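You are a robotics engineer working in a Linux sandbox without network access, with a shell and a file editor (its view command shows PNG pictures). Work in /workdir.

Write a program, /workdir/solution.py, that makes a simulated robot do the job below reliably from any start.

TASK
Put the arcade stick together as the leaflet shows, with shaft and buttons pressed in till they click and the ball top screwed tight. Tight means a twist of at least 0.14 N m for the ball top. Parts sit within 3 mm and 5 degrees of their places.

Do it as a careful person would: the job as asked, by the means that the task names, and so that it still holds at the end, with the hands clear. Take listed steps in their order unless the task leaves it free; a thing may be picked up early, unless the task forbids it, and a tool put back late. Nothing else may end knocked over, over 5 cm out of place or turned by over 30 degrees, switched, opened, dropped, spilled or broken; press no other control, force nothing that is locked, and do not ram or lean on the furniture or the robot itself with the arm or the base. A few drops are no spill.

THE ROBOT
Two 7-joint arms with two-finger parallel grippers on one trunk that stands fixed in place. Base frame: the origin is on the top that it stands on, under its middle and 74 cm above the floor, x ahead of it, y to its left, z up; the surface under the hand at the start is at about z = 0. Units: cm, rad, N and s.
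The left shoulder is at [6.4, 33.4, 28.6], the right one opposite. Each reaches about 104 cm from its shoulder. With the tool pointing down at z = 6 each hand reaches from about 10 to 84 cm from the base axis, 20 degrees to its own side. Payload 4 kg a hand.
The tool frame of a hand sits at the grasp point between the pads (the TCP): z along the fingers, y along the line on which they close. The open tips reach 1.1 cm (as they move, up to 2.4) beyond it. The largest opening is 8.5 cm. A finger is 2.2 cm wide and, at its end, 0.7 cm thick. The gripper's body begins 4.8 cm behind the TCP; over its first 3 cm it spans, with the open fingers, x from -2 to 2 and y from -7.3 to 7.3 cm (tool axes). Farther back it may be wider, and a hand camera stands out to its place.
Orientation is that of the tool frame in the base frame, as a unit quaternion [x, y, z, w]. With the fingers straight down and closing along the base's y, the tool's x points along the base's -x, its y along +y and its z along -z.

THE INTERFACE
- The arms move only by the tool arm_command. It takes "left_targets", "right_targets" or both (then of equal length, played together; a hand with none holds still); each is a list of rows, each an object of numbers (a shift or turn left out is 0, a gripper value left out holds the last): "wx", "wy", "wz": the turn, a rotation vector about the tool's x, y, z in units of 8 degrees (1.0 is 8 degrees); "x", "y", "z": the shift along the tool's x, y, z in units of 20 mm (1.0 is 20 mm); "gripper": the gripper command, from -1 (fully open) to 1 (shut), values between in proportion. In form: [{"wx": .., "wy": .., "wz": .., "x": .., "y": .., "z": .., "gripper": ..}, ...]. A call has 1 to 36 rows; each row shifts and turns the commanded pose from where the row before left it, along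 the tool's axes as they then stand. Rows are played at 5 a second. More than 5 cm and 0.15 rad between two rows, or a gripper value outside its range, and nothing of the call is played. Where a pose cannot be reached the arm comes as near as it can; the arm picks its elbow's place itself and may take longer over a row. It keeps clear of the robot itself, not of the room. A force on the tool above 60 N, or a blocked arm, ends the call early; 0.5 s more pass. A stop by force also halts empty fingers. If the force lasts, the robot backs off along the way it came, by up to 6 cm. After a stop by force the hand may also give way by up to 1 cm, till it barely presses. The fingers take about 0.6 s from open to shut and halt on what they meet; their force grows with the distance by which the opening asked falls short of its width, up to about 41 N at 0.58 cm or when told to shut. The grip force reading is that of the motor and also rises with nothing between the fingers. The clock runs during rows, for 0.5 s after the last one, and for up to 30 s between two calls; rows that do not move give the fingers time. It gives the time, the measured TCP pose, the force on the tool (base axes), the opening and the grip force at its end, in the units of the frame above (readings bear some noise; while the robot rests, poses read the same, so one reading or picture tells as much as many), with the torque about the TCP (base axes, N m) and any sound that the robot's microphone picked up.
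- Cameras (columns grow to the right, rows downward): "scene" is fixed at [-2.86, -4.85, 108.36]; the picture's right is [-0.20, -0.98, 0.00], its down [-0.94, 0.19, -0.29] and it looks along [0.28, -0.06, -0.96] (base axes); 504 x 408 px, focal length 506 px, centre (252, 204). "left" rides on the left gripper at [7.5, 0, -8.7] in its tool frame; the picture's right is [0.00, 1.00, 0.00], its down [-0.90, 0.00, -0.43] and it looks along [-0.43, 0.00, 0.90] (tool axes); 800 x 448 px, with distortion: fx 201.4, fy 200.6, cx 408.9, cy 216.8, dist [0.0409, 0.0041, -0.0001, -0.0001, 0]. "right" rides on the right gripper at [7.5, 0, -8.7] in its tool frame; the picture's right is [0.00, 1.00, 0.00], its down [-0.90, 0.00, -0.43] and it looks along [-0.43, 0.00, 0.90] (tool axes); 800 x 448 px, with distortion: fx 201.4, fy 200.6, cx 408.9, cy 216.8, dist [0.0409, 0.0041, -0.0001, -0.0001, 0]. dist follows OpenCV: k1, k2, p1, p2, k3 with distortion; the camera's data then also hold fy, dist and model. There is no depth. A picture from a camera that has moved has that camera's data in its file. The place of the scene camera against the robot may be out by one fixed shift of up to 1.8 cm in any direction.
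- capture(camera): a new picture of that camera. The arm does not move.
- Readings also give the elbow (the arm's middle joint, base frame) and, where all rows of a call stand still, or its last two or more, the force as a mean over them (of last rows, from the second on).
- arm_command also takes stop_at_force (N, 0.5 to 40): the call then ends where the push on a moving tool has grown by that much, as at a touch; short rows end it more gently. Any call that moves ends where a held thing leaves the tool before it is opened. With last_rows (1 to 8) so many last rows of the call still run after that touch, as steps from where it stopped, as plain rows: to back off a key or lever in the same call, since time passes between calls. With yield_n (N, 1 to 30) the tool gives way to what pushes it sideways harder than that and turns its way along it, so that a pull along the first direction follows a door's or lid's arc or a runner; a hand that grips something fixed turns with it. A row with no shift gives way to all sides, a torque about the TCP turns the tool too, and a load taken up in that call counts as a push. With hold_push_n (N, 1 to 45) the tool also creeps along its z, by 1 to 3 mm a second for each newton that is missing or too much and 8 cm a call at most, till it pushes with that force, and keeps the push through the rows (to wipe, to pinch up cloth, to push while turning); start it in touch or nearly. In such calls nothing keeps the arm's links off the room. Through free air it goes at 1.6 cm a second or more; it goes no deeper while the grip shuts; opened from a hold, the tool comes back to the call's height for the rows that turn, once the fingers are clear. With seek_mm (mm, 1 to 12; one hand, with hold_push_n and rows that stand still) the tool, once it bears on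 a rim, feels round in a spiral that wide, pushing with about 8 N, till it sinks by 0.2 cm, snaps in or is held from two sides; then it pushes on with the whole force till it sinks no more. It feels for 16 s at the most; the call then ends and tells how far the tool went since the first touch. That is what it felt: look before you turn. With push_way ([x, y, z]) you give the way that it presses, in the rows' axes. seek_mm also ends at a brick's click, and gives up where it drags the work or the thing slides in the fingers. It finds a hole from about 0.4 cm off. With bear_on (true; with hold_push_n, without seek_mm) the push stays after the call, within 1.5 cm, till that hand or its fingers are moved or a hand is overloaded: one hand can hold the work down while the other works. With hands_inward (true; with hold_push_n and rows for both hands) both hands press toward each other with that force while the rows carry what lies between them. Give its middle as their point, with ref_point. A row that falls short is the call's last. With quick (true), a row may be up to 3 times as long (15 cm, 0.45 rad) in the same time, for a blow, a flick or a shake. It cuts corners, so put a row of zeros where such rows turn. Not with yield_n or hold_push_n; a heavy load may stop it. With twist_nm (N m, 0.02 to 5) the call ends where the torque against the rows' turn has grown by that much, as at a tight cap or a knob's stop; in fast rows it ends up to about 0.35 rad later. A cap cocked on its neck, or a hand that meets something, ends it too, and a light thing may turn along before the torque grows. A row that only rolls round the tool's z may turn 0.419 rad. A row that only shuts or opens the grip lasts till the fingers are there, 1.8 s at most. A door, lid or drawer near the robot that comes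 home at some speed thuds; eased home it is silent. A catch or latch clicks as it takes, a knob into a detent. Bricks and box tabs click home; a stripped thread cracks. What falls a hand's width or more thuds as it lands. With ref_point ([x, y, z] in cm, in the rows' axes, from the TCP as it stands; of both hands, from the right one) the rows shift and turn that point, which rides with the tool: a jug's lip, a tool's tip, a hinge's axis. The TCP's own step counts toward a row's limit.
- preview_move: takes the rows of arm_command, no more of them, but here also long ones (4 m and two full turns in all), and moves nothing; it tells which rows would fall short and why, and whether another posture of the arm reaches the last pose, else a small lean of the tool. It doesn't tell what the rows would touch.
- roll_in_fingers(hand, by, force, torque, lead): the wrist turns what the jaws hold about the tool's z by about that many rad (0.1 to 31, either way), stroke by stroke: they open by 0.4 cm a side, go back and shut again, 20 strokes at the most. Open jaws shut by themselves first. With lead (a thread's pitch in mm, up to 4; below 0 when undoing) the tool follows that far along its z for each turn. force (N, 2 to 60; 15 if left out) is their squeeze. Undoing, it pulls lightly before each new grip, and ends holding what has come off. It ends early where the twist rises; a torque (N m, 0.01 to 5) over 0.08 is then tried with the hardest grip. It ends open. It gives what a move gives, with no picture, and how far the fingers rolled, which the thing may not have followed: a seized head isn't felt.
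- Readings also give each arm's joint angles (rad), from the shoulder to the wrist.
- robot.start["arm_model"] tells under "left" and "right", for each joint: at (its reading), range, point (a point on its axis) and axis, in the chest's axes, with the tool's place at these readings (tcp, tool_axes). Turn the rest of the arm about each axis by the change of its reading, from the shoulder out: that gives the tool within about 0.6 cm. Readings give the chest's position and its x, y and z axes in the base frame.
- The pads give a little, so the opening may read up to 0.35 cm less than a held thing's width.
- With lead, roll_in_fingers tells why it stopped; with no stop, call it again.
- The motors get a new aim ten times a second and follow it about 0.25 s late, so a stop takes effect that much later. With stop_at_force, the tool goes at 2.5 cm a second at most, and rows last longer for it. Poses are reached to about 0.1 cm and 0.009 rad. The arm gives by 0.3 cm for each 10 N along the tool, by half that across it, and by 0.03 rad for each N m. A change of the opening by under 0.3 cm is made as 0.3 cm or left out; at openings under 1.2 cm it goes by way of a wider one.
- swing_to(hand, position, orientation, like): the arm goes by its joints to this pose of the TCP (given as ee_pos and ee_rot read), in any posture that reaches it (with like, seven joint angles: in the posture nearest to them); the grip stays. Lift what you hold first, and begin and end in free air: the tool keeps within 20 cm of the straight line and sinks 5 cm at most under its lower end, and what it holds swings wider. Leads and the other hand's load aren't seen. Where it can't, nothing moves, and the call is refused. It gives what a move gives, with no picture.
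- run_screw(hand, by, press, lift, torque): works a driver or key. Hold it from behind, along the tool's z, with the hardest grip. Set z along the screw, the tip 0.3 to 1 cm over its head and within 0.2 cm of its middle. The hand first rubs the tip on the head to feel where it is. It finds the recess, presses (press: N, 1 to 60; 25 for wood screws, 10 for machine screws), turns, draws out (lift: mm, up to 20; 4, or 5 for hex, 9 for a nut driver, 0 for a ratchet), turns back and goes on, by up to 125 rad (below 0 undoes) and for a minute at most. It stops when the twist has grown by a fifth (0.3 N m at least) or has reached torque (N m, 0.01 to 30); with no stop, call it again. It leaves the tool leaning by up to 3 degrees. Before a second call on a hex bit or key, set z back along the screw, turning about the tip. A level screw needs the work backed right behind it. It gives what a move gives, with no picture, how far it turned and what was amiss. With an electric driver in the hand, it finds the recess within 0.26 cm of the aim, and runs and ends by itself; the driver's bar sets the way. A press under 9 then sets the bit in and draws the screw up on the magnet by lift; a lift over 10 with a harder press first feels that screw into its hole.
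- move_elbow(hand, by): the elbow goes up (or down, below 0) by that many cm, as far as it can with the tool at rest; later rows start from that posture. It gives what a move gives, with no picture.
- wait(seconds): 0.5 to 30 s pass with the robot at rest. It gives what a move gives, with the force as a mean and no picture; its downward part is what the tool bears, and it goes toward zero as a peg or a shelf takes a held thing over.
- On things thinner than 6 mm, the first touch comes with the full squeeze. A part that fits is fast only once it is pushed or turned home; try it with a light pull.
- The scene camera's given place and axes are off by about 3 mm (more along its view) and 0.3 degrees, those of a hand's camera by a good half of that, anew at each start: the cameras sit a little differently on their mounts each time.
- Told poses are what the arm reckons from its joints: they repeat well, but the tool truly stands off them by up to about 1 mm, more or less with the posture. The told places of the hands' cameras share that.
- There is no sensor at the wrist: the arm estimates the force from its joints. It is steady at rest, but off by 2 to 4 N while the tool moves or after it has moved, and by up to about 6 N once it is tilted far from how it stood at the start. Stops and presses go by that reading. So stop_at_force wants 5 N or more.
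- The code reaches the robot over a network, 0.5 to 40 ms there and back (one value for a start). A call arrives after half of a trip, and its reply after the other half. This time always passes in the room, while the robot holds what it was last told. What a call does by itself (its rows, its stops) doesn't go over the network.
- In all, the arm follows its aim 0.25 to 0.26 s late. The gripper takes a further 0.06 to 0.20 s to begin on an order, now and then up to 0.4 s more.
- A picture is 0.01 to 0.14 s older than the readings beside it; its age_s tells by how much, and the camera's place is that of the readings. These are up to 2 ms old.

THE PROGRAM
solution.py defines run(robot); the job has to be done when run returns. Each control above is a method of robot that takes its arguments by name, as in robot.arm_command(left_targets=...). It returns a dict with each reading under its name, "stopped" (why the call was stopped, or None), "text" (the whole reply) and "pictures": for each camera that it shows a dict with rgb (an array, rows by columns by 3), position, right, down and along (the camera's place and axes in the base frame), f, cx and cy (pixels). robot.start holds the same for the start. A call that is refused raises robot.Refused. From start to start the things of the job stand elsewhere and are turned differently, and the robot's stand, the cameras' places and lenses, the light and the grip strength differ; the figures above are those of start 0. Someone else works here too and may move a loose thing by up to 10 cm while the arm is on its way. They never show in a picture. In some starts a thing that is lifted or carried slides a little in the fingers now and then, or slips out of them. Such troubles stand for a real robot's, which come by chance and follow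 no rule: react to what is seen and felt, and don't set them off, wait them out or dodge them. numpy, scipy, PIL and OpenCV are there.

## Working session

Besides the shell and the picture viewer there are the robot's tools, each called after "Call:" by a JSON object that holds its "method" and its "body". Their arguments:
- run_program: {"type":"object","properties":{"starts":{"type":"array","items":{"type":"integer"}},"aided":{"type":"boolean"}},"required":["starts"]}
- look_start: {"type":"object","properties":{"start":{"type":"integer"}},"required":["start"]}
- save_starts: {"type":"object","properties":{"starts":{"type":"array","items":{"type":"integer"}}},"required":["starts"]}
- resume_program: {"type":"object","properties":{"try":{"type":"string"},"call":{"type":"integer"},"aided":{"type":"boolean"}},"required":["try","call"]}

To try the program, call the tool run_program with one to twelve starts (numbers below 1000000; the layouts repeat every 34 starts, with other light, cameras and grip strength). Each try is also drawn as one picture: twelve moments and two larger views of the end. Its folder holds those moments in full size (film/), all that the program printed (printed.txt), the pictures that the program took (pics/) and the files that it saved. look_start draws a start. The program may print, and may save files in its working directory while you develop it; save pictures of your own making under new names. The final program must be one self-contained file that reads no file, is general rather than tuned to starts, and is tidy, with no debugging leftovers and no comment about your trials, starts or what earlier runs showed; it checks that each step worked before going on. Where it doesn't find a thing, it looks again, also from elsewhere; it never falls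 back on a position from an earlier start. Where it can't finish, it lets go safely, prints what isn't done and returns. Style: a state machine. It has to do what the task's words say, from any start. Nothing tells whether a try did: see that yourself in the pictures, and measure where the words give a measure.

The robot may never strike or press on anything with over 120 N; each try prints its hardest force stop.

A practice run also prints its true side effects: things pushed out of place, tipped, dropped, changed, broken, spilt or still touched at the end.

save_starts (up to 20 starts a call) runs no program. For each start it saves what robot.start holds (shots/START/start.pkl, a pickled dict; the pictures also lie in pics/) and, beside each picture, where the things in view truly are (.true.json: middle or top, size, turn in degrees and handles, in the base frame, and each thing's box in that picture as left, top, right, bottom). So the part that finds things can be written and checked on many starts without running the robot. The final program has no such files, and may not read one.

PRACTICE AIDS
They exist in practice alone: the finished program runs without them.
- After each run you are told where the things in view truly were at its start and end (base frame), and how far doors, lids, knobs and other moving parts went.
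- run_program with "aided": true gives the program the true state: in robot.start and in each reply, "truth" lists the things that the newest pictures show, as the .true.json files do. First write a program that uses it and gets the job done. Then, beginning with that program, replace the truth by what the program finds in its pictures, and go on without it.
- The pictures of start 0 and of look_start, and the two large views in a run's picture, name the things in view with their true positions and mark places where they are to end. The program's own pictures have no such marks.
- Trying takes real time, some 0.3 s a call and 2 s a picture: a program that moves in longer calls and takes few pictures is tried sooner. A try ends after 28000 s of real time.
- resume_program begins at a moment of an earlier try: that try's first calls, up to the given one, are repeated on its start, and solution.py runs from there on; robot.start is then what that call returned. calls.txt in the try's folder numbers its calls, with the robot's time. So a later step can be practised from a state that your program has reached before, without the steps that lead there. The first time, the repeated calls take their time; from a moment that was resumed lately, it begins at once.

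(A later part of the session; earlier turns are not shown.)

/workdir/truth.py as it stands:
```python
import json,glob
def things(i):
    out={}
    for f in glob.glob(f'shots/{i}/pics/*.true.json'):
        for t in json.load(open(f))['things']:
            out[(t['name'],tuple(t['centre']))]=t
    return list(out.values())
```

View /workdir/lay.png

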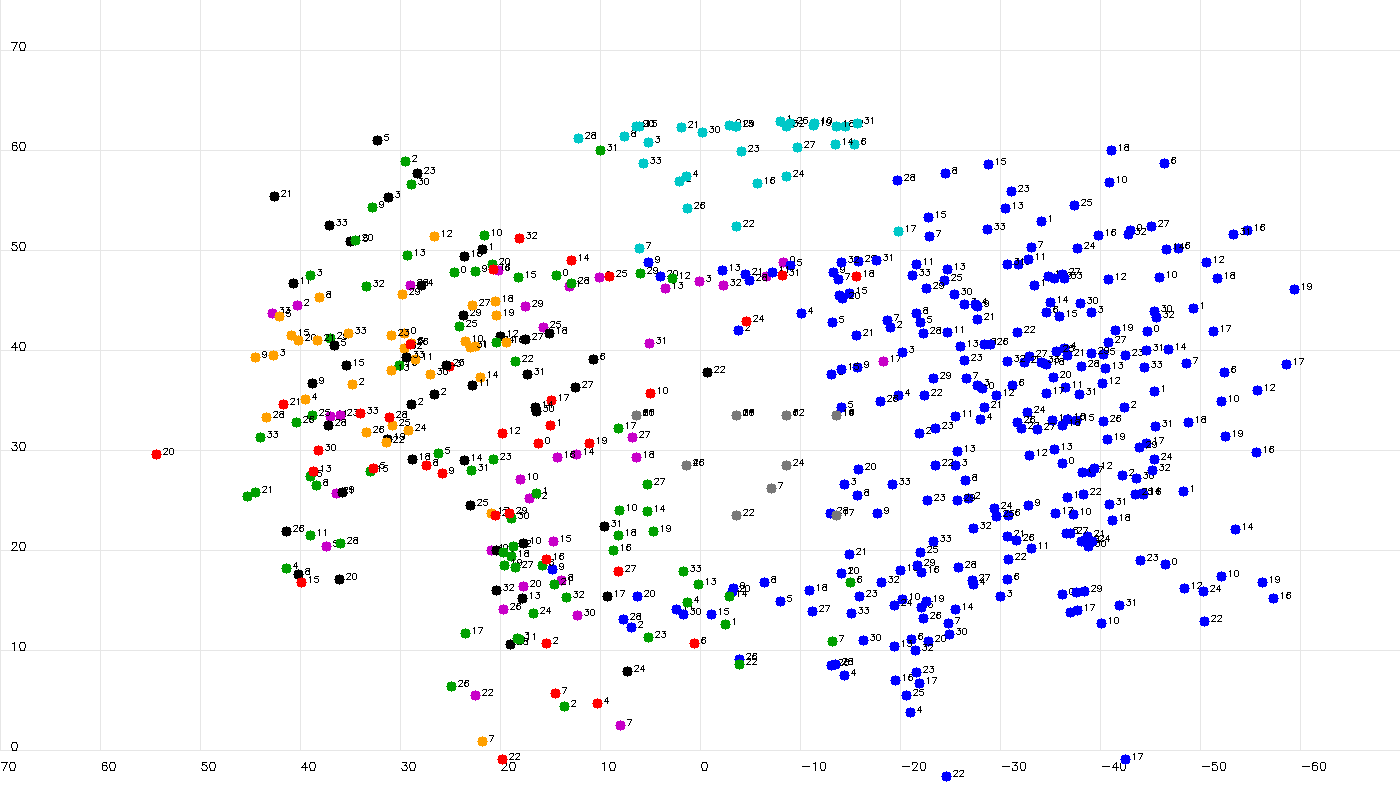

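Call:
{"method": "look_start", "body": {"start": 2}}

```text
clock: 0.0
left_ee_pos: [49.8, 21.77, 29.3]
left_ee_rot: [-0.001, 1.0, 0.0, 0.0]
left_contact_force: [0.0, 0.0, 0.0]
left_wrist_torque: [0.0, 0.0, 0.0]
left_finger_gap: 8.53
left_gripper_force: 0.0
left_joint angles: [-0.328, 0.515, -0.939, 1.438, 0.415, 1.396, 2.52]
left_elbow: [24.9, 40.32, 65.51]
right_ee_pos: [43.93, -13.65, 30.25]
right_ee_rot: [0.0, 1.0, 0.001, 0.001]
right_contact_force: [0.0, 0.0, 0.0]
right_wrist_torque: [0.0, 0.0, 0.0]
right_finger_gap: 8.53
right_gripper_force: 0.0
right_joint angles: [0.014, 0.36, -0.646, 1.511, 0.218, 1.344, 2.463]
right_elbow: [20.41, -33.5, 68.1]
chest position: [0.01, 0.0, 28.58]
chest axes: [[1.0, 0.0004, 0.0], [-0.0004, 1.0, 0.0], [0.0, 0.0, 1.0]]
pictures: runs/003_start2/pics/000_scene.png, runs/003_start2/pics/000_right.png, runs/003_start2/pics/000_left.png
```

View /workdir/runs/003_start2/pics/000_left.png

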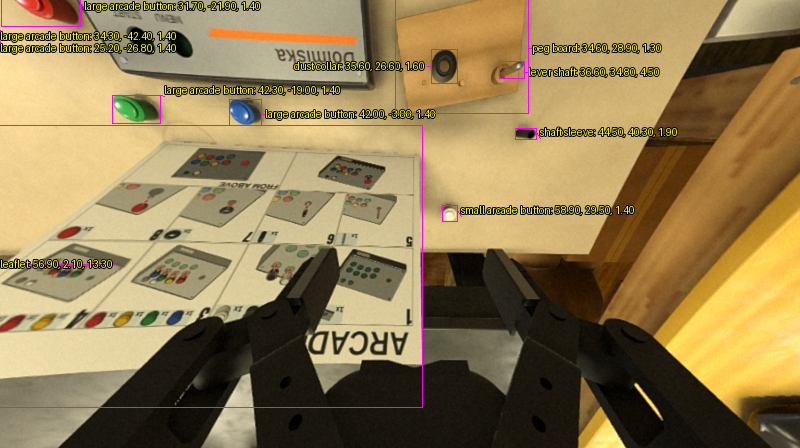

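```bash
cd /workdir; python3 - <<'E'
import pickle,numpy as np,cv2
from truth import *
for i in range(34):
    for t in things(i):
        if t['tilt']!=0 or (t['name'] in('ball top','dust collar','shaft sleeve') and t['foot_top_z'][0]>0.1): print(i,t)
for i in range(34):
    for t in things(i):
        if t['name']=='peg board': print(i,t['centre'],t['yaw'],[u['centre'] for u in things(i) if u['name']=='lever shaft'])
ims=[]
for i in [1,2,4,6,12,17]:
    s=pickle.load(open(f'shots/{i}/start.pkl','rb'))
    im=s['pictures']['left']['rgb'][::-1,::-1].copy()
    cv2.putText(im,str(i),(5,25),0,0.8,(255,0,255),2)
    ims.append(im)
cv2.imwrite('m.png',np.vstack([np.hstack(ims[r*2:r*2+2]) for r in range(3)])[:,:,::-1])
E
```

```text
1 {'name': 'ball top', 'centre': [32.5, 15.0, 2.7], 'size': [3.5, 3.5, 3.4], 'yaw': -68.0, 'tilt': 0, 'foot_top_z': [1.0, 4.4], 'box': [556, -49, 600, 4]}
2 {'name': 'dust collar', 'centre': [35.6, 26.6, 1.6], 'size': [3.8, 3.6, 1.1], 'yaw': 96.0, 'tilt': 0, 'foot_top_z': [1.0, 2.1], 'box': [431, 49, 457, 83]}
7 {'name': 'shaft sleeve', 'centre': [2.5, 8.0, 2.9], 'size': [1.4, 1.3, 3.8], 'yaw': -55.0, 'tilt': 0, 'foot_top_z': [1.0, 4.8]}
7 {'name': 'dust collar', 'centre': [-5.8, 18.5, 1.6], 'size': [3.8, 3.6, 1.1], 'yaw': -99.0, 'tilt': 0, 'foot_top_z': [1.0, 2.1]}
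7 {'name': 'ball top', 'centre': [5.7, 14.5, 2.7], 'size': [3.5, 3.5, 3.4], 'yaw': 53.0, 'tilt': 0, 'foot_top_z': [1.0, 4.4]}
12 {'name': 'dust collar', 'centre': [41.4, 20.0, 1.6], 'size': [3.8, 3.6, 1.1], 'yaw': -58.0, 'tilt': 0, 'foot_top_z': [1.0, 2.1], 'box': [467, 127, 486, 148]}
13 {'name': 'ball top', 'centre': [27.9, 38.7, 1.6], 'size': [3.5, 3.5, 3.4], 'yaw': -148.0, 'tilt': 138, 'foot_top_z': [-1.3, 4.5], 'box': [569, 95, 597, 118]}
14 {'name': 'shaft sleeve', 'centre': [29.6, 12.4, 2.9], 'size': [1.4, 1.3, 3.8], 'yaw': 159.0, 'tilt': 0, 'foot_top_z': [1.0, 4.8], 'box': [480, 51, 497, 68]}
14 {'name': 'dust collar', 'centre': [29.0, 23.6, 1.6], 'size': [3.8, 3.6, 1.1], 'yaw': -13.0, 'tilt': 0, 'foot_top_z': [1.0, 2.1], 'box': [539, 41, 565, 71]}
17 {'name': 'dust collar', 'centre': [15.4, 9.3, 1.4], 'size': [3.8, 3.6, 1.1], 'yaw': -130.0, 'tilt': 28, 'foot_top_z': [-0.3, 3.1]}
21 {'name': 'ball top', 'centre': [34.6, 41.7, 2.7], 'size': [3.5, 3.5, 3.4], 'yaw': -115.0, 'tilt': 0, 'foot_top_z': [1.0, 4.4], 'box': [601, 80, 641, 112]}
23 {'name': 'shaft sleeve', 'centre': [33.5, 36.0, 0.7], 'size': [1.4, 1.3, 3.8], 'yaw': 3.0, 'tilt': 90, 'foot_top_z': [-0.3, 1.6], 'box': [500, 107, 528, 119]}
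25 {'name': 'dust collar', 'centre': [24.5, 23.0, 1.6], 'size': [3.8, 3.6, 1.1], 'yaw': 64.0, 'tilt': 0, 'foot_top_z': [1.0, 2.1], 'box': [502, -23, 538, 25]}
27 {'name': 'dust collar', 'centre': [36.3, 12.5, 1.6], 'size': [3.8, 3.6, 1.1], 'yaw': 9.0, 'tilt': 0, 'foot_top_z': [1.0, 2.1], 'box': [461, 14, 490, 53]}
28 {'name': 'ball top', 'centre': [33.3, 31.1, 2.7], 'size': [3.5, 3.5, 3.4], 'yaw': -101.0, 'tilt': 0, 'foot_top_z': [1.0, 4.4], 'box': [401, 75, 425, 104]}
29 {'name': 'shaft sleeve', 'centre': [44.4, 17.5, 2.9], 'size': [1.4, 1.3, 3.8], 'yaw': 106.0, 'tilt': 0, 'foot_top_z': [1.0, 4.8], 'box': [458, 150, 469, 160]}
29 {'name': 'dust collar', 'centre': [43.5, 23.7, 1.6], 'size': [3.8, 3.6, 1.1], 'yaw': -42.0, 'tilt': 0, 'foot_top_z': [1.0, 2.1], 'box': [482, 139, 501, 158]}
30 {'name': 'dust collar', 'centre': [33.9, 16.4, 1.6], 'size': [3.8, 3.6, 1.1], 'yaw': 76.0, 'tilt': 0, 'foot_top_z': [1.0, 2.1], 'box': [462, -14, 494, 31]}
33 {'name': 'ball top', 'centre': [33.7, 34.0, 2.7], 'size': [3.5, 3.5, 3.4], 'yaw': -126.0, 'tilt': 0, 'foot_top_z': [1.0, 4.4], 'box': [482, 109, 508, 135]}
2 [34.6, 28.9, 1.3] -81.0 [[36.6, 34.8, 4.5]]
5 [40.5, 36.6, 1.3] -89.0 [[43.4, 42.1, 4.5]]
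9 [36.7, 38.8, 1.3] -86.0 [[39.3, 44.5, 4.5]]
11 [36.5, 22.8, 1.3] -86.0 [[39.1, 28.5, 4.5]]
14 [34.3, 16.5, 1.3] -90.0 [[37.3, 22.0, 4.5]]
15 [38.5, 35.4, 1.3] -90.0 [[41.5, 40.9, 4.5]]
18 [41.7, 15.1, 1.3] -92.0 [[44.9, 20.5, 4.5]]
23 [38.5, 25.4, 1.3] -90.0 [[41.5, 30.9, 4.5]]
27 [41.1, 17.5, 1.3] -94.0 [[44.5, 22.8, 4.5]]
28 [32.5, 37.2, 1.3] -69.0 [[33.3, 43.4, 4.5]]
31 [37.6, 17.3, 1.3] -87.0 [[40.3, 23.0, 4.5]]
33 [39.3, 29.4, 1.3] -84.0 [[41.7, 35.2, 4.5]]
```

View /workdir/m.png

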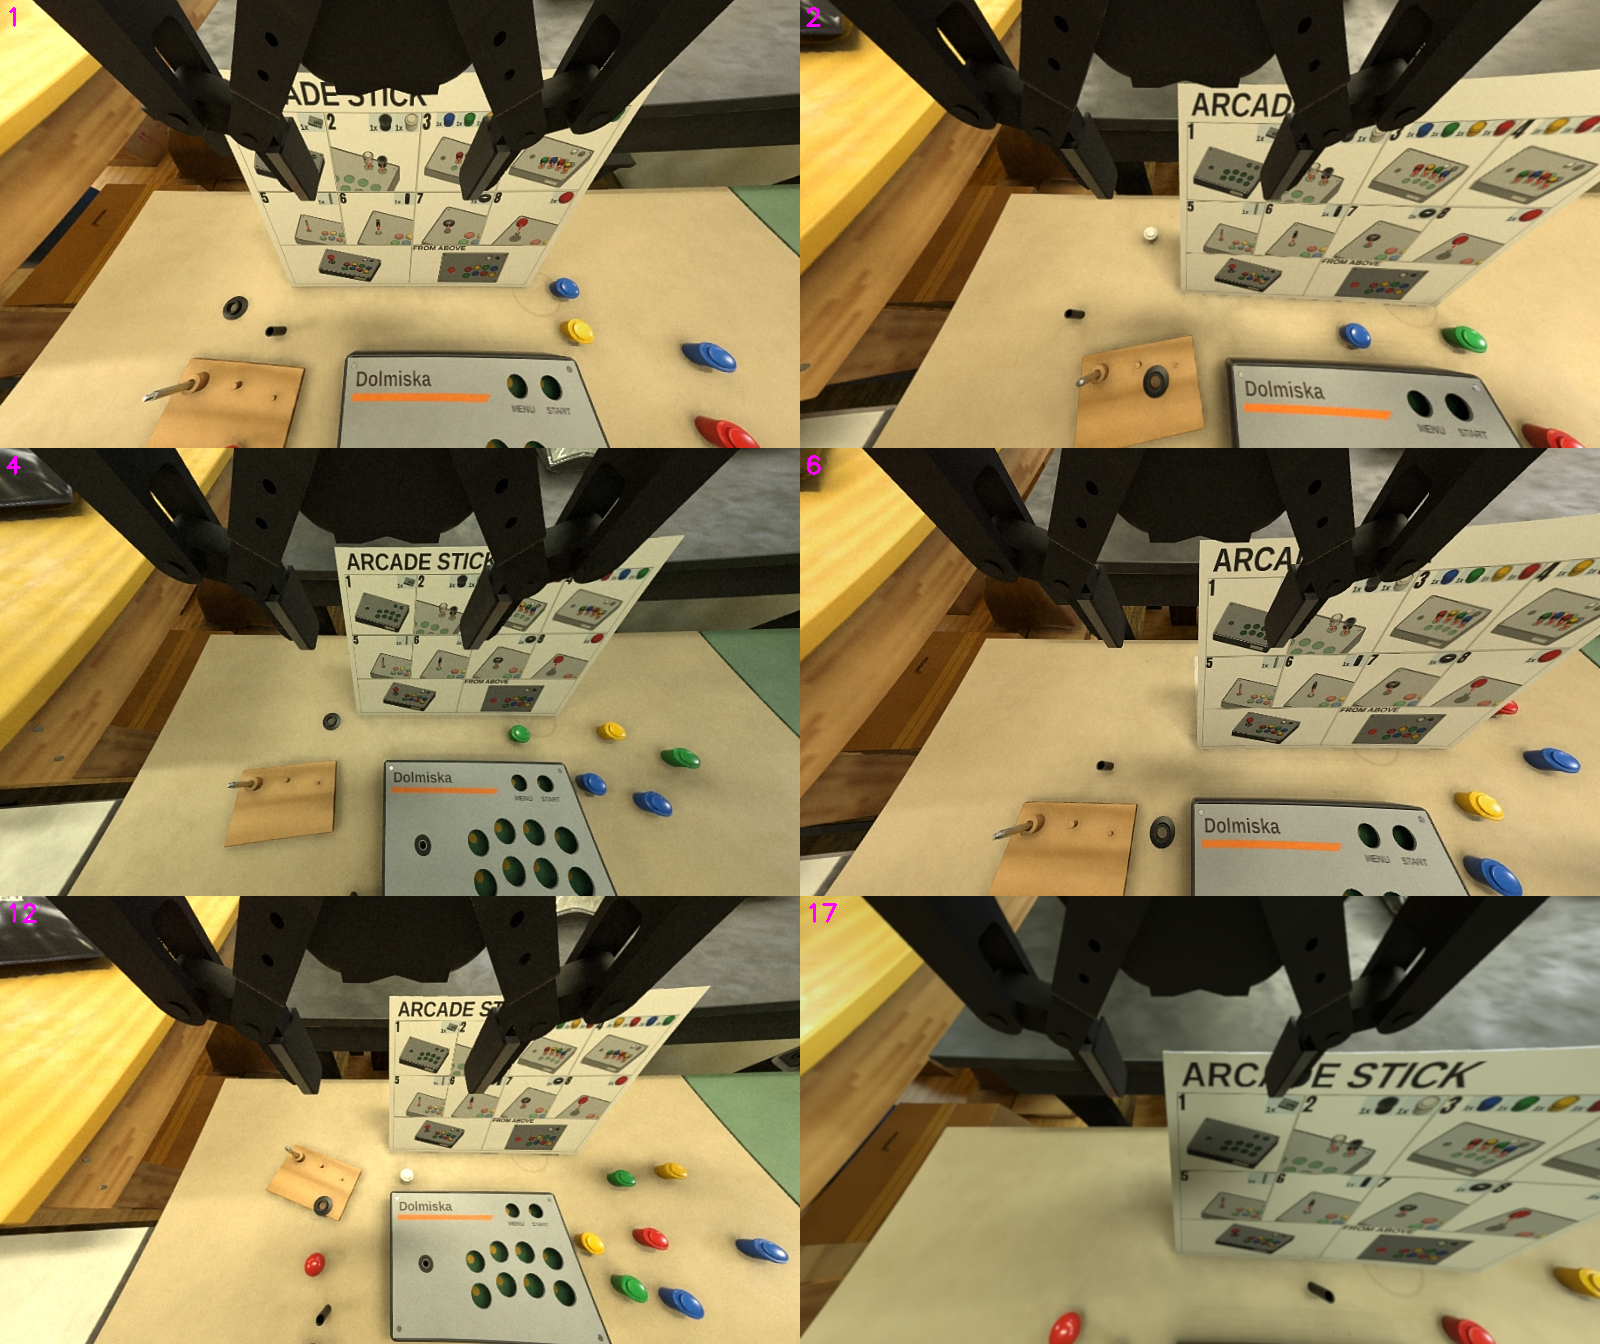

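```bash
cd /workdir; mkdir -p dev; cat > dev/lib0.py <<'E'
import numpy as np, cv2, pickle
from scipy.spatial.transform import Rotation as Rot
DOWN=np.array([[-1,0,0],[0,1,0],[0,0,-1.]])
def Rz(a): return Rot.from_rotvec([0,0,a]).as_matrix()
def Ry(a): return Rot.from_rotvec([0,a,0]).as_matrix()
def Rx(a): return Rot.from_rotvec([a,0,0]).as_matrix()
class Bot:
    def __init__(s,robot):
        s.r=robot; s.last=robot.start; s.n=0
    def pose(s,h):
        return np.array(s.last[h+'_ee_pos'],float),Rot.from_quat(s.last[h+'_ee_rot']).as_matrix()
    def show(s,h,tag=''):
        l=s.last
        print(tag,h,'t',l['clock'],'p',l[h+'_ee_pos'],'q',l[h+'_ee_rot'],'F',l[h+'_contact_force'],'T',l[h+'_wrist_torque'],'gap',l[h+'_finger_gap'],l[h+'_gripper_force'],'stop',l['stopped'])
    def rows(s,p0,R0,p,R,step=3.5,rot=0.13,grip=None):
        rv=Rot.from_matrix(R0.T@R).as_rotvec()
        n=max(1,int(np.ceil(max(np.linalg.norm(p-p0)/step,np.linalg.norm(rv)/rot))))
        out=[];Rc=R0
        for i in range(n):
            d=Rc.T@(p-p0)/n/2.0; w=rv/n/np.radians(8)
            row=dict(x=float(d[0]),y=float(d[1]),z=float(d[2]),wx=float(w[0]),wy=float(w[1]),wz=float(w[2]))
            if grip is not None: row['gripper']=grip
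            out.append(row); Rc=Rc@Rot.from_rotvec(rv/n).as_matrix()
        return out
    def cmd(s,h,rows,**k):
        s.last=s.r.arm_command(**{h+'_targets':rows},**k); return s.last
    def move(s,h,p,R=None,step=3.5,grip=None,**k):
        p0,R0=s.pose(h)
        if R is None: R=R0
        rows=s.rows(p0,R0,np.array(p,float),R,step=step,grip=grip)
        for i in range(0,len(rows),36):
            s.cmd(h,rows[i:i+36],**k)
        s.show(h,'move')
        return s.last
    def snap(s,cam,name):
        r=s.r.capture(camera=cam); p=r['pictures'][cam]
        d=dict(p); d['state']={k:v for k,v in s.last.items() if k not in('pictures',)}
        d['truth']=r.get('truth')
        pickle.dump(d,open(name+'.pkl','wb'))
        cv2.imwrite(name+'.png',p['rgb'][:,:,::-1]); return p
E
cat dev/lib0.py > solution.py; cat >> solution.py <<'E'
def run(robot):
    b=Bot(robot)
    b.move('left',[33,-3,30],DOWN)
    print(b.last['text']); print(b.last.keys(), b.last['pictures'].keys())
    b.snap('left','a0')
    # face the leaflet; camera above the hand
    R=Ry(np.radians(-75))@DOWN
    b.move('left',[42,-3,22],R)
    r=robot.capture(camera='left'); print(r['text'], r.keys())
    b.snap('left','a1')
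    R=Ry(np.radians(-38))@DOWN
    for j,(x,z) in enumerate([(58,21),(54,13),(50,9)]):
        for k,y in enumerate([12,2,-8,-18]):
            b.move('left',[x-2,y,z+1],R)
            b.snap('left',f'l{j}{k}')
    b.move('left',[33,-3,25],DOWN)
E
```

```text
(no output)
```

Call:
{"method": "run_program", "body": {"starts": [0]}}

```text
start 0: the program ran to its end; ended at 31 s after 30 calls; force stops 0; side effects: none; picture: runs/004_start0/film.png
truly, at the start (base frame, cm): shaft sleeve middle [48.8, -8.3, 1.9], turned -121.0 degrees; dust collar middle [20.0, 20.4, 0.6], turned 111.0 degrees; large arcade button middle [52.0, -43.0, 1.4], turned 36.0 degrees; large arcade button middle [15.6, -36.2, 1.4], turned 90.0 degrees; large arcade button middle [48.6, -31.8, 1.4], turned -52.0 degrees; large arcade button middle [36.2, -28.2, 1.4], turned -134.0 degrees; large arcade button middle [41.9, -44.7, 1.4], turned 118.0 degrees; large arcade button middle [18.6, -46.5, 1.4], turned 55.0 degrees; large arcade button middle [16.2, -3.3, 1.4], turned -51.0 degrees; large arcade button middle [28.7, -36.2, 1.4], turned -113.0 degrees; small arcade button middle [47.8, 24.6, 1.4], turned 87.0 degrees; small arcade button middle [47.5, 14.4, 1.4], turned -98.0 degrees; lever shaft middle [41.7, 29.6, 4.5], turned 91.0 degrees; ball top middle [30.7, 16.2, 1.7], turned -34.0 degrees; leaflet middle [62.5, -2.9, 13.3], turned -89.0 degrees; arcade stick case middle [33.5, -3.6, 2.9], turned -90.0 degrees
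truly, at the end (base frame, cm): shaft sleeve middle [48.8, -8.3, 1.9], turned -121.0 degrees; dust collar middle [20.0, 20.4, 0.6], turned 111.0 degrees; large arcade button middle [52.0, -43.0, 1.4], turned 36.0 degrees; large arcade button middle [15.6, -36.2, 1.4], turned 90.0 degrees; large arcade button middle [48.6, -31.8, 1.4], turned -52.0 degrees; large arcade button middle [36.2, -28.2, 1.4], turned -134.0 degrees; large arcade button middle [41.9, -44.7, 1.4], turned 118.0 degrees; large arcade button middle [18.6, -46.5, 1.4], turned 55.0 degrees; large arcade button middle [16.2, -3.3, 1.4], turned -51.0 degrees; large arcade button middle [28.7, -36.2, 1.4], turned -113.0 degrees; small arcade button middle [47.8, 24.6, 1.4], turned 87.0 degrees; small arcade button middle [47.5, 14.4, 1.4], turned -98.0 degrees; lever shaft middle [41.7, 29.6, 4.5], turned 91.0 degrees; ball top middle [30.7, 16.2, 1.7], turned -34.0 degrees; arcade stick case middle [33.5, -3.6, 2.9], turned -90.0 degrees; leaflet middle [62.5, -2.9, 13.3], turned -89.0 degrees
tion: [0.0, -0.01, 28.58]
chest axes: [[1.0, 0.0, 0.0], [0.0, 1.0, 0.0], [0.0, 0.0, 1.0]]
dict_keys(['stopped', 'text', 'clock', 'left_ee_pos', 'left_ee_rot', 'left_contact_force', 'left_wrist_torque', 'left_finger_gap', 'left_gripper_force', 'left_joint angles', 'left_elbow', 'right_ee_pos', 'right_ee_rot', 'right_contact_force', 'right_wrist_torque', 'right_finger_gap', 'right_gripper_force', 'right_joint angles', 'right_elbow', "left joints allow a turn about the tool's z of", 'chest position', 'chest axes', 'pictures']) dict_keys([])
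move left t 4.5 p [41.99, -3.05, 22.02] q [0.001, 0.793, 0.001, 0.609] F [-0.4, 2.7, 3.0] T [0.04, 0.09, -0.26] gap 8.52 0.0 stop None
taken dict_keys(['stopped', 'text', 'taken', 'pictures'])
move left t 7.2 p [56.02, 12.04, 22.05] q [-0.001, 0.946, -0.002, 0.325] F [-0.4, 1.2, -1.3] T [-0.15, -0.27, -0.16] gap 8.52 0.0 stop None
move left t 8.3 p [56.01, 1.93, 21.89] q [0.001, 0.946, 0.002, 0.326] F [0.8, 1.6, -1.2] T [-0.11, -0.05, -0.19] gap 8.52 0.2 stop None
move left t 9.9 p [56.05, -7.97, 22.03] q [-0.001, 0.946, -0.002, 0.324] F [1.3, 1.5, 1.3] T [-0.18, 0.15, -0.21] gap 8.52 0.0 stop None
move left t 11.8 p [55.97, -17.98, 21.95] q [0.0, 0.946, 0.001, 0.325] F [-1.4, 2.4, 2.1] T [-0.23, 0.01, -0.27] gap 8.52 0.0 stop None
move left t 15.2 p [52.08, 12.04, 14.0] q [0.0, 0.945, 0.001, 0.326] F [-1.1, 0.0, 0.6] T [0.0, -0.18, 0.0] gap 8.52 0.1 stop None
move left t 16.4 p [52.01, 1.88, 14.02] q [0.0, 0.945, 0.002, 0.326] F [-1.2, 3.4, 0.2] T [-0.35, -0.08, -0.32] gap 8.52 0.1 stop None
move left t 17.8 p [51.92, -7.96, 14.02] q [0.001, 0.945, 0.0, 0.326] F [-1.4, 2.8, 1.1] T [-0.25, -0.12, -0.34] gap 8.52 0.0 stop None
move left t 19.7 p [51.98, -17.92, 14.18] q [0.0, 0.945, -0.002, 0.326] F [-0.7, 0.8, 0.7] T [-0.11, -0.05, -0.2] gap 8.52 0.0 stop None
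move left t 23.0 p [48.0, 11.87, 9.89] q [0.001, 0.945, -0.002, 0.326] F [-0.9, 1.3, -0.4] T [-0.15, -0.24, -0.15] gap 8.52 0.0 stop None
move left t 24.9 p [47.97, 2.1, 9.95] q [0.0, 0.946, 0.0, 0.324] F [2.2, 1.9, 0.4] T [-0.18, 0.19, -0.24] gap 8.52 0.1 stop None
move left t 26.9 p [48.14, -8.01, 10.07] q [-0.001, 0.946, 0.0, 0.324] F [-0.7, 2.0, -0.5] T [-0.33, -0.14, -0.3] gap 8.52 0.1 stop None
move left t 28.1 p [47.95, -18.01, 9.87] q [-0.001, 0.945, 0.002, 0.327] F [0.4, 1.5, 3.6] T [-0.22, 0.37, -0.13] gap 8.52 0.2 stop None
move left t 31.0 p [33.03, -2.95, 24.94] q [0.002, 1.0, -0.001, 0.002] F [-1.1, 0.3, 1.0] T [0.09, -0.02, 0.0] gap 8.52 0.1 stop None
```

```bash
cd /workdir; ls runs/004_start0 runs/004_start0/*/ | head -80; head -30 runs/004_start0/printed.txt; head runs/004_start0/calls.txt
```

```text
runs/004_start0:
a0.pkl
a0.png
a1.pkl
a1.png
calls.txt
film
film.png
l00.pkl
l00.png
l01.pkl
l01.png
l02.pkl
l02.png
l03.pkl
l03.png
l10.pkl
l10.png
l11.pkl
l11.png
l12.pkl
l12.png
l13.pkl
l13.png
l20.pkl
l20.png
l21.pkl
l21.png
l22.pkl
l22.png
l23.pkl
l23.png
pics
printed.txt
solution.py

runs/004_start0/film/:
00_0s.png
01_0s.png
02_7s.png
03_7s.png
04_15s.png
05_15s.png
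06_23s.png
07_23s.png
08_28s.png
09_28s.png
10_31s.png
11_31s.png

runs/004_start0/pics/:
000_left.json
000_left.png
000_right.json
000_right.png
000_scene.json
000_scene.png
002_left.json
002_left.png
004_left.json
004_left.png
005_left.json
005_left.png
008_left.json
008_left.png
010_left.json
010_left.png
012_left.json
012_left.png
014_left.json
014_left.png
017_left.json
017_left.png
019_left.json
019_left.png
021_left.json
021_left.png
023_left.json
023_left.png
026_left.json
move left t 1.6 p [32.96, -3.04, 29.93] q [0.0, 1.0, 0.0, 0.001] F [0.3, -0.2, 0.4] T [0.04, 0.05, 0.11] gap 8.52 0.0 stop None
clock: 1.6
left_ee_pos: [32.96, -3.04, 29.93]
left_ee_rot: [0.0, 1.0, 0.0, 0.001]
left_contact_force: [0.3, -0.2, 0.4]
left_wrist_torque: [0.04, 0.05, 0.11]
left_finger_gap: 8.52
left_gripper_force: 0.0
left_joint angles: [0.873, 0.351, -0.077, 1.452, 0.03, 1.339, 2.189]
left_elbow: [15.7, 22.31, 68.1]
right_ee_pos: [43.92, -51.81, 25.89]
right_ee_rot: [-0.001, 1.0, 0.0, -0.001]
right_contact_force: [0.0, -0.1, 0.0]
right_wrist_torque: [0.02, 0.0, 0.0]
right_finger_gap: 8.52
right_gripper_force: 0.0
right_joint angles: [-0.003, 0.351, 0.634, 1.649, -0.218, 1.215, -2.456]
right_elbow: [20.8, -33.7, 68.01]
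left joints allow a turn about the tool's z of: [1.745, -6.283]
chest position: [0.0, -0.01, 28.58]
chest axes: [[1.0, 0.0, 0.0], [0.0, 1.0, 0.0], [0.0, 0.0, 1.0]]
dict_keys(['stopped', 'text', 'clock', 'left_ee_pos', 'left_ee_rot', 'left_contact_force', 'left_wrist_torque', 'left_finger_gap', 'left_gripper_force', 'left_joint angles', 'left_elbow', 'right_ee_pos', 'right_ee_rot', 'right_contact_force', 'right_wrist_torque', 'right_finger_gap', 'right_gripper_force', 'right_joint angles', 'right_elbow', "left joints allow a turn about the tool's z of", 'chest position', 'chest axes', 'pictures']) dict_keys([])
move left t 4.5 p [41.99, -3.05, 22.02] q [0.001, 0.793, 0.001, 0.609] F [-0.4, 2.7, 3.0] T [0.04, 0.09, -0.26] gap 8.52 0.0 stop None
taken dict_keys(['stopped', 'text', 'taken', 'pictures'])
move left t 7.2 p [56.02, 12.04, 22.05] q [-0.001, 0.946, -0.002, 0.325] F [-0.4, 1.2, -1.3] T [-0.15, -0.27, -0.16] gap 8.52 0.0 stop None
move left t 8.3 p [56.01, 1.93, 21.89] q [0.001, 0.946, 0.002, 0.326] F [0.8, 1.6, -1.2] T [-0.11, -0.05, -0.19] gap 8.52 0.2 stop None
move left t 9.9 p [56.05, -7.97, 22.03] q [-0.001, 0.946, -0.002, 0.324] F [1.3, 1.5, 1.3] T [-0.18, 0.15, -0.21] gap 8.52 0.0 stop None
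move left t 11.8 p [55.97, -17.98, 21.95] q [0.0, 0.946, 0.001, 0.325] F [-1.4, 2.4, 2.1] T [-0.23, 0.01, -0.27] gap 8.52 0.0 stop None
move left t 15.2 p [52.08, 12.04, 14.0] q [0.0, 0.945, 0.001, 0.326] F [-1.1, 0.0, 0.6] T [0.0, -0.18, 0.0] gap 8.52 0.1 stop None
move left t 16.4 p [52.01, 1.88, 14.02] q [0.0, 0.945, 0.002, 0.326] F [-1.2, 3.4, 0.2] T [-0.35, -0.08, -0.32] gap 8.52 0.1 stop None
1 1.6 s arm_command
2 1.6 s capture
3 4.5 s arm_command
4 4.5 s capture
5 4.5 s capture
6 7.2 s arm_command
7 7.2 s capture
8 8.3 s arm_command
9 8.4 s capture
10 9.9 s arm_command
```

```bash
cd /workdir; cat > dev/cam.py <<'E'
import numpy as np, cv2, pickle
def project(p,P):
    P=np.asarray(P,float); d=P-np.asarray(p['position'])
    X=d@np.asarray(p['right']);Y=d@np.asarray(p['down']);Z=d@np.asarray(p['along'])
    Z=np.where(Z<1e-3,1e-3,Z)
    x=X/Z;y=Y/Z
    k=p.get('dist',np.zeros(5)); r2=x*x+y*y
    g=1+k[0]*r2+k[1]*r2*r2+k[4]*r2**3
    xd=x*g+2*k[2]*x*y+k[3]*(r2+2*x*x); yd=y*g+k[2]*(r2+2*y*y)+2*k[3]*x*y
    return np.stack([p['f']*xd+p['cx'],p.get('fy',p['f'])*yd+p['cy']],-1)
def rectify(p,o,u,v,w,h,res):
    a,b=np.meshgrid((np.arange(int(w*res))+.5)/res,(np.arange(int(h*res))+.5)/res)
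    P=np.array(o)+a[...,None]*np.array(u)+b[...,None]*np.array(v)
    m=np.clip(project(p,P),-1e4,1e4).astype(np.float32)
    return cv2.remap(p['rgb'],m[...,0],m[...,1],cv2.INTER_CUBIC)
def load(f): return pickle.load(open(f,'rb'))
E
python3 - <<'E'
import sys; sys.path.insert(0,'dev')
from cam import *
t=np.radians(27)
u=np.array([0.017,-1,0]); v=np.array([-np.sin(t),-0.008,-np.cos(t)])
o=np.array([52.85,-3.07,0])-21*u-29.7*v
ims=[]
for n in ['l10','l11','l12','l13']:
    p=load(f'runs/004_start0/{n}.pkl'); ims.append(p['rgb'][::-1,::-1])
cv2.imwrite('m.png',np.vstack([np.hstack(ims[:2]),np.hstack(ims[2:])])[:,:,::-1])
p=load(f'runs/004_start0/a1.pkl')
cv2.imwrite('m1.png',p['rgb'][::-1,::-1,::-1])
E
```

```text
(no output)
```

View /workdir/m.png

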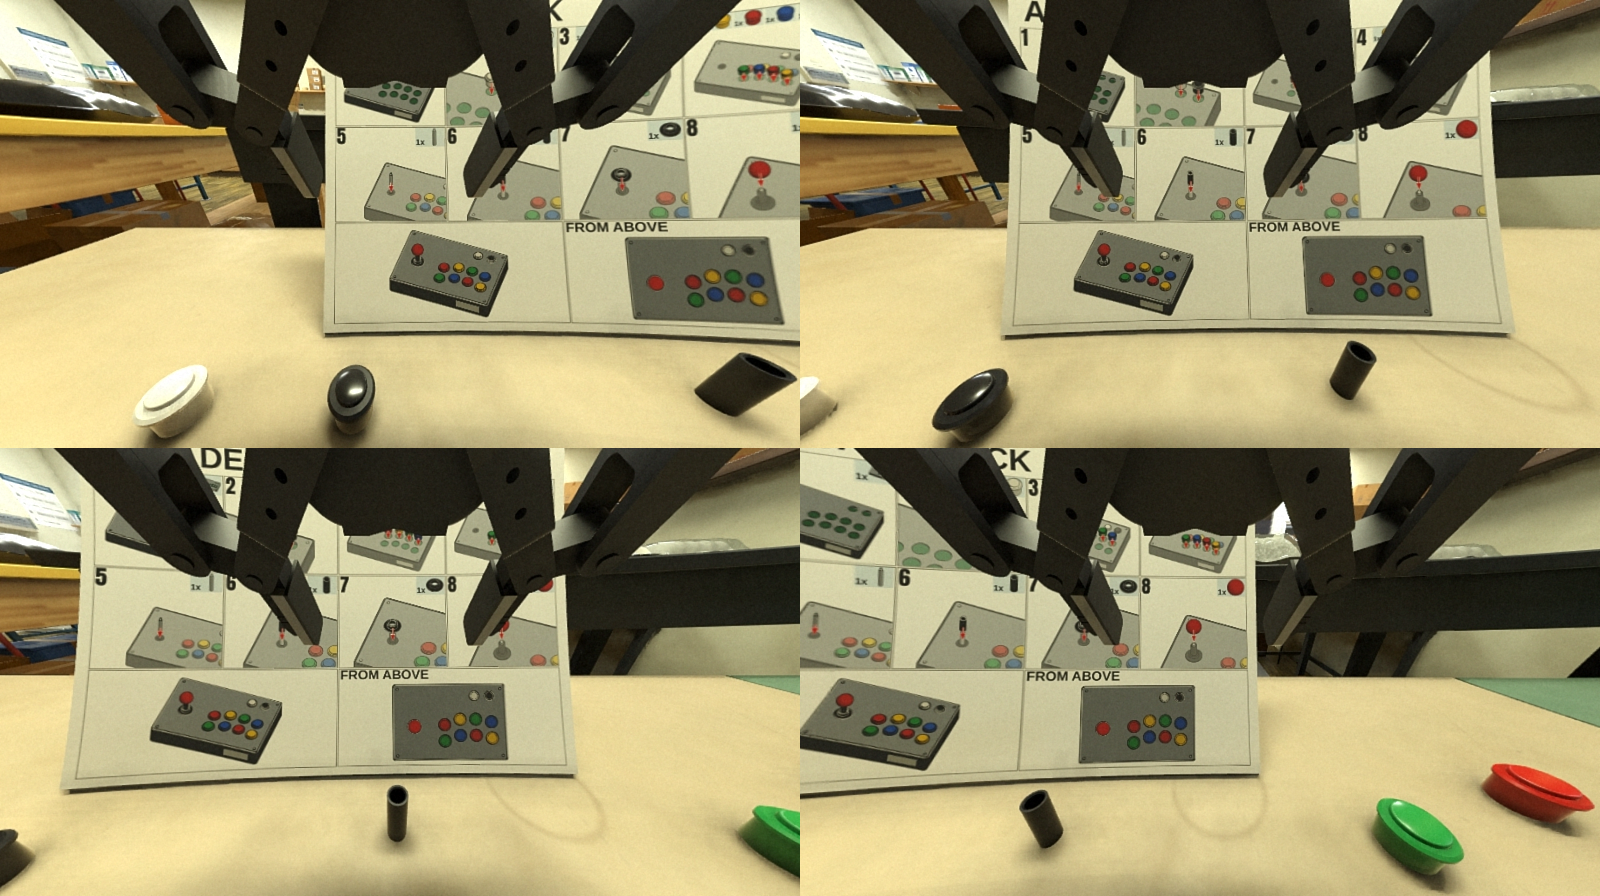

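```bash
cd /workdir; python3 - <<'E'
import sys; sys.path.insert(0,'dev')
from cam import *
ims=[]
for n in ['l00','l01','l02','l03']:
    p=load(f'runs/004_start0/{n}.pkl'); ims.append(p['rgb'][::-1,::-1][60:400])
cv2.imwrite('m.png',np.vstack([np.hstack(ims[:2]),np.hstack(ims[2:])])[:,:,::-1])
p=load(f'runs/004_start0/a1.pkl')
cv2.imwrite('m1.png',cv2.resize(p['rgb'][::-1,::-1,::-1][200:448,220:600],None,fx=3,fy=3,interpolation=cv2.INTER_CUBIC))
E
```

```text
(no output)
```

View /workdir/m.png

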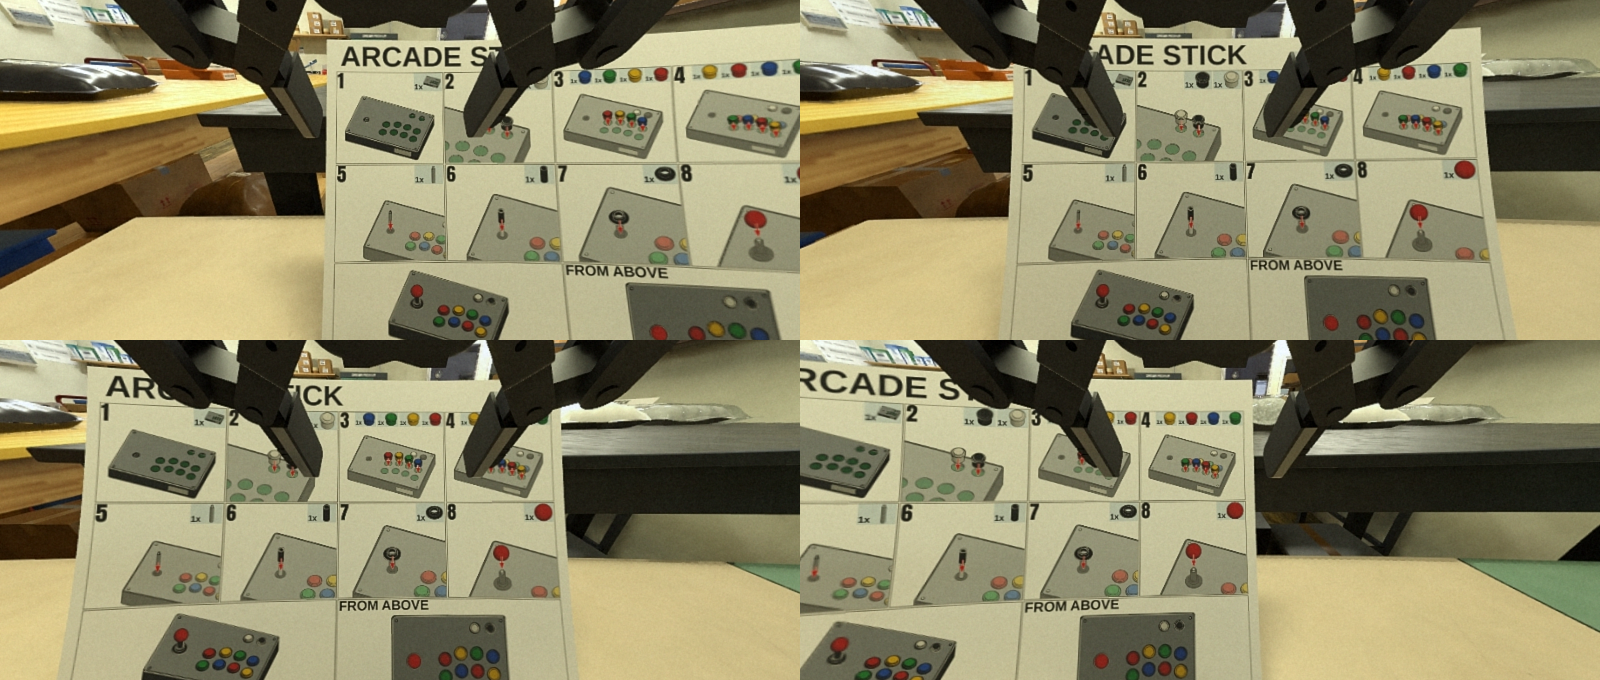

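View /workdir/m1.png

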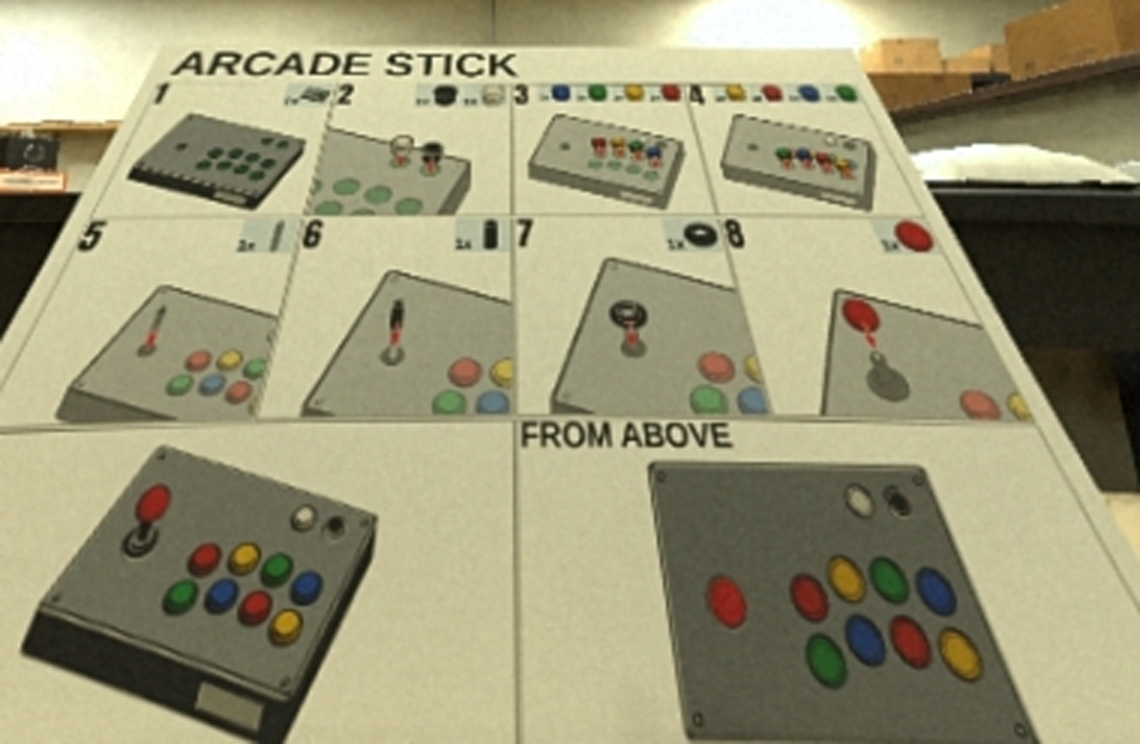

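```bash
cd /workdir; python3 - <<'E'
import sys; sys.path.insert(0,'dev')
from cam import *
from truth import *
t=np.radians(27)
tiles=[]
for i in range(34):
    s=load(f'shots/{i}/start.pkl')
    L=[x for x in things(i) if x['name']=='leaflet']
    if not L: L=[{'centre':[62,[x for x in things(i) if 'case' in x['name']][0]['centre'][1],13],'yaw':-90}]
    L=L[0]; a=np.radians(L['yaw']); u=np.array([np.cos(a),np.sin(a),0]); back=np.array([-np.sin(a),np.cos(a),0])
    v=-(back*np.sin(t)+np.array([0,0,np.cos(t)]))
    o=np.array([*L['centre'][:2],0])-9.65*back+3*u-11*v
    row=[rectify(s['pictures'][c],o,u,v,16,11,8) for c in('left','right','scene')]
    im=np.hstack(row).copy(); cv2.putText(im,str(i),(2,15),0,.5,(255,0,255),2); tiles.append(im)
tiles+= [tiles[0]*0]*2
cv2.imwrite('m.png',np.vstack([np.hstack(tiles[r*4:r*4+4]) for r in range(9)])[:,:,::-1])
E
```

```text
(no output)
```

View /workdir/m.png

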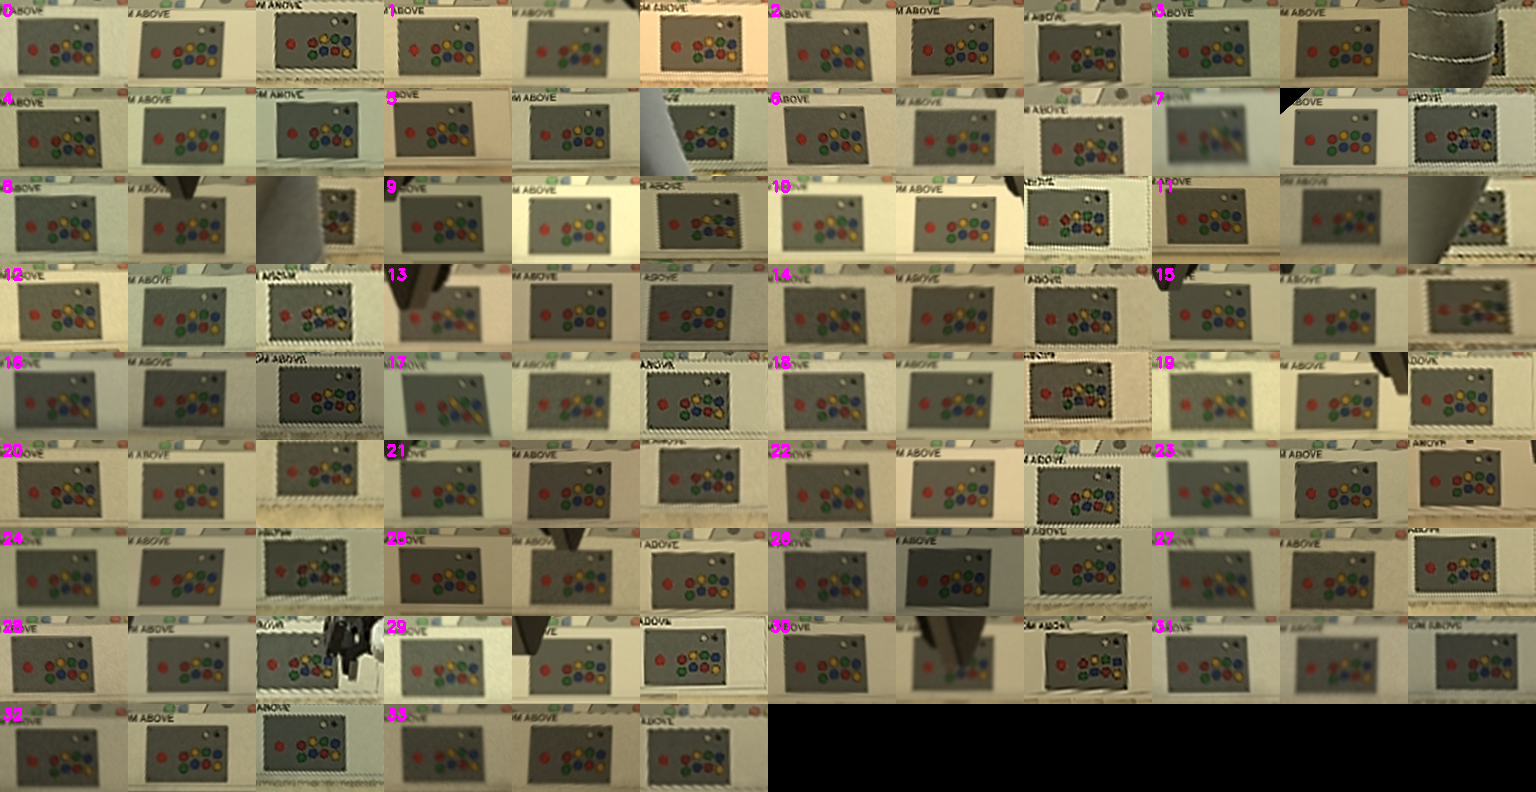

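```bash
cd /workdir; cat dev/lib0.py > solution.py; cat >> solution.py <<'E'
def run(robot):
    b=Bot(robot)
    print(robot.start.get('truth'))
    for k,(x,y,z) in enumerate([(33,-3.6,14),(38,-8,10),(33,-8,10),(36,5,10),(31,5,10)]):
        b.move('left',[x,y,z],DOWN); b.snap('left',f'c{k}')
    b.move('left',[33,12,16],DOWN)
    b.move('left',[41,29.6,12],DOWN); b.snap('left','s0')
    # side views: camera low, tool tilted so that it looks outward from under the hand
    R=Ry(np.radians(-25))@DOWN
    b.move('left',[39,29.6,12],R); b.snap('left','s1')
    b.move('left',[36,29.6,8],R); b.snap('left','s2')
    b.move('left',[36,24,14],DOWN)
    b.move('left',[22,20.4,14],DOWN)
    b.move('left',[22,20.4,4],DOWN); b.snap('left','d0')
    b.move('left',[22,20.4,14],DOWN)
    b.move('left',[32,17,14],DOWN)
    b.move('left',[32,17,7],DOWN); b.snap('left','b0')
    b.move('left',[32,17,20],DOWN)
    # right hand: side view of a large button
    R=Ry(np.radians(25))@DOWN
    b.move('right',[42,-44.7,10],DOWN); b.snap('right','r0')
    b.move('right',[42,-44.7,5],DOWN); b.snap('right','r1')
    b.move('right',[42,-44.7,12],DOWN)
    R=Ry(np.radians(-40))@DOWN
    b.move('right',[38,-44.7,6],R); b.snap('right','r2')
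    b.move('right',[35,-44.7,4],R); b.snap('right','r3')
    print(b.last.get('truth'))
E
```

```text
(no output)
```

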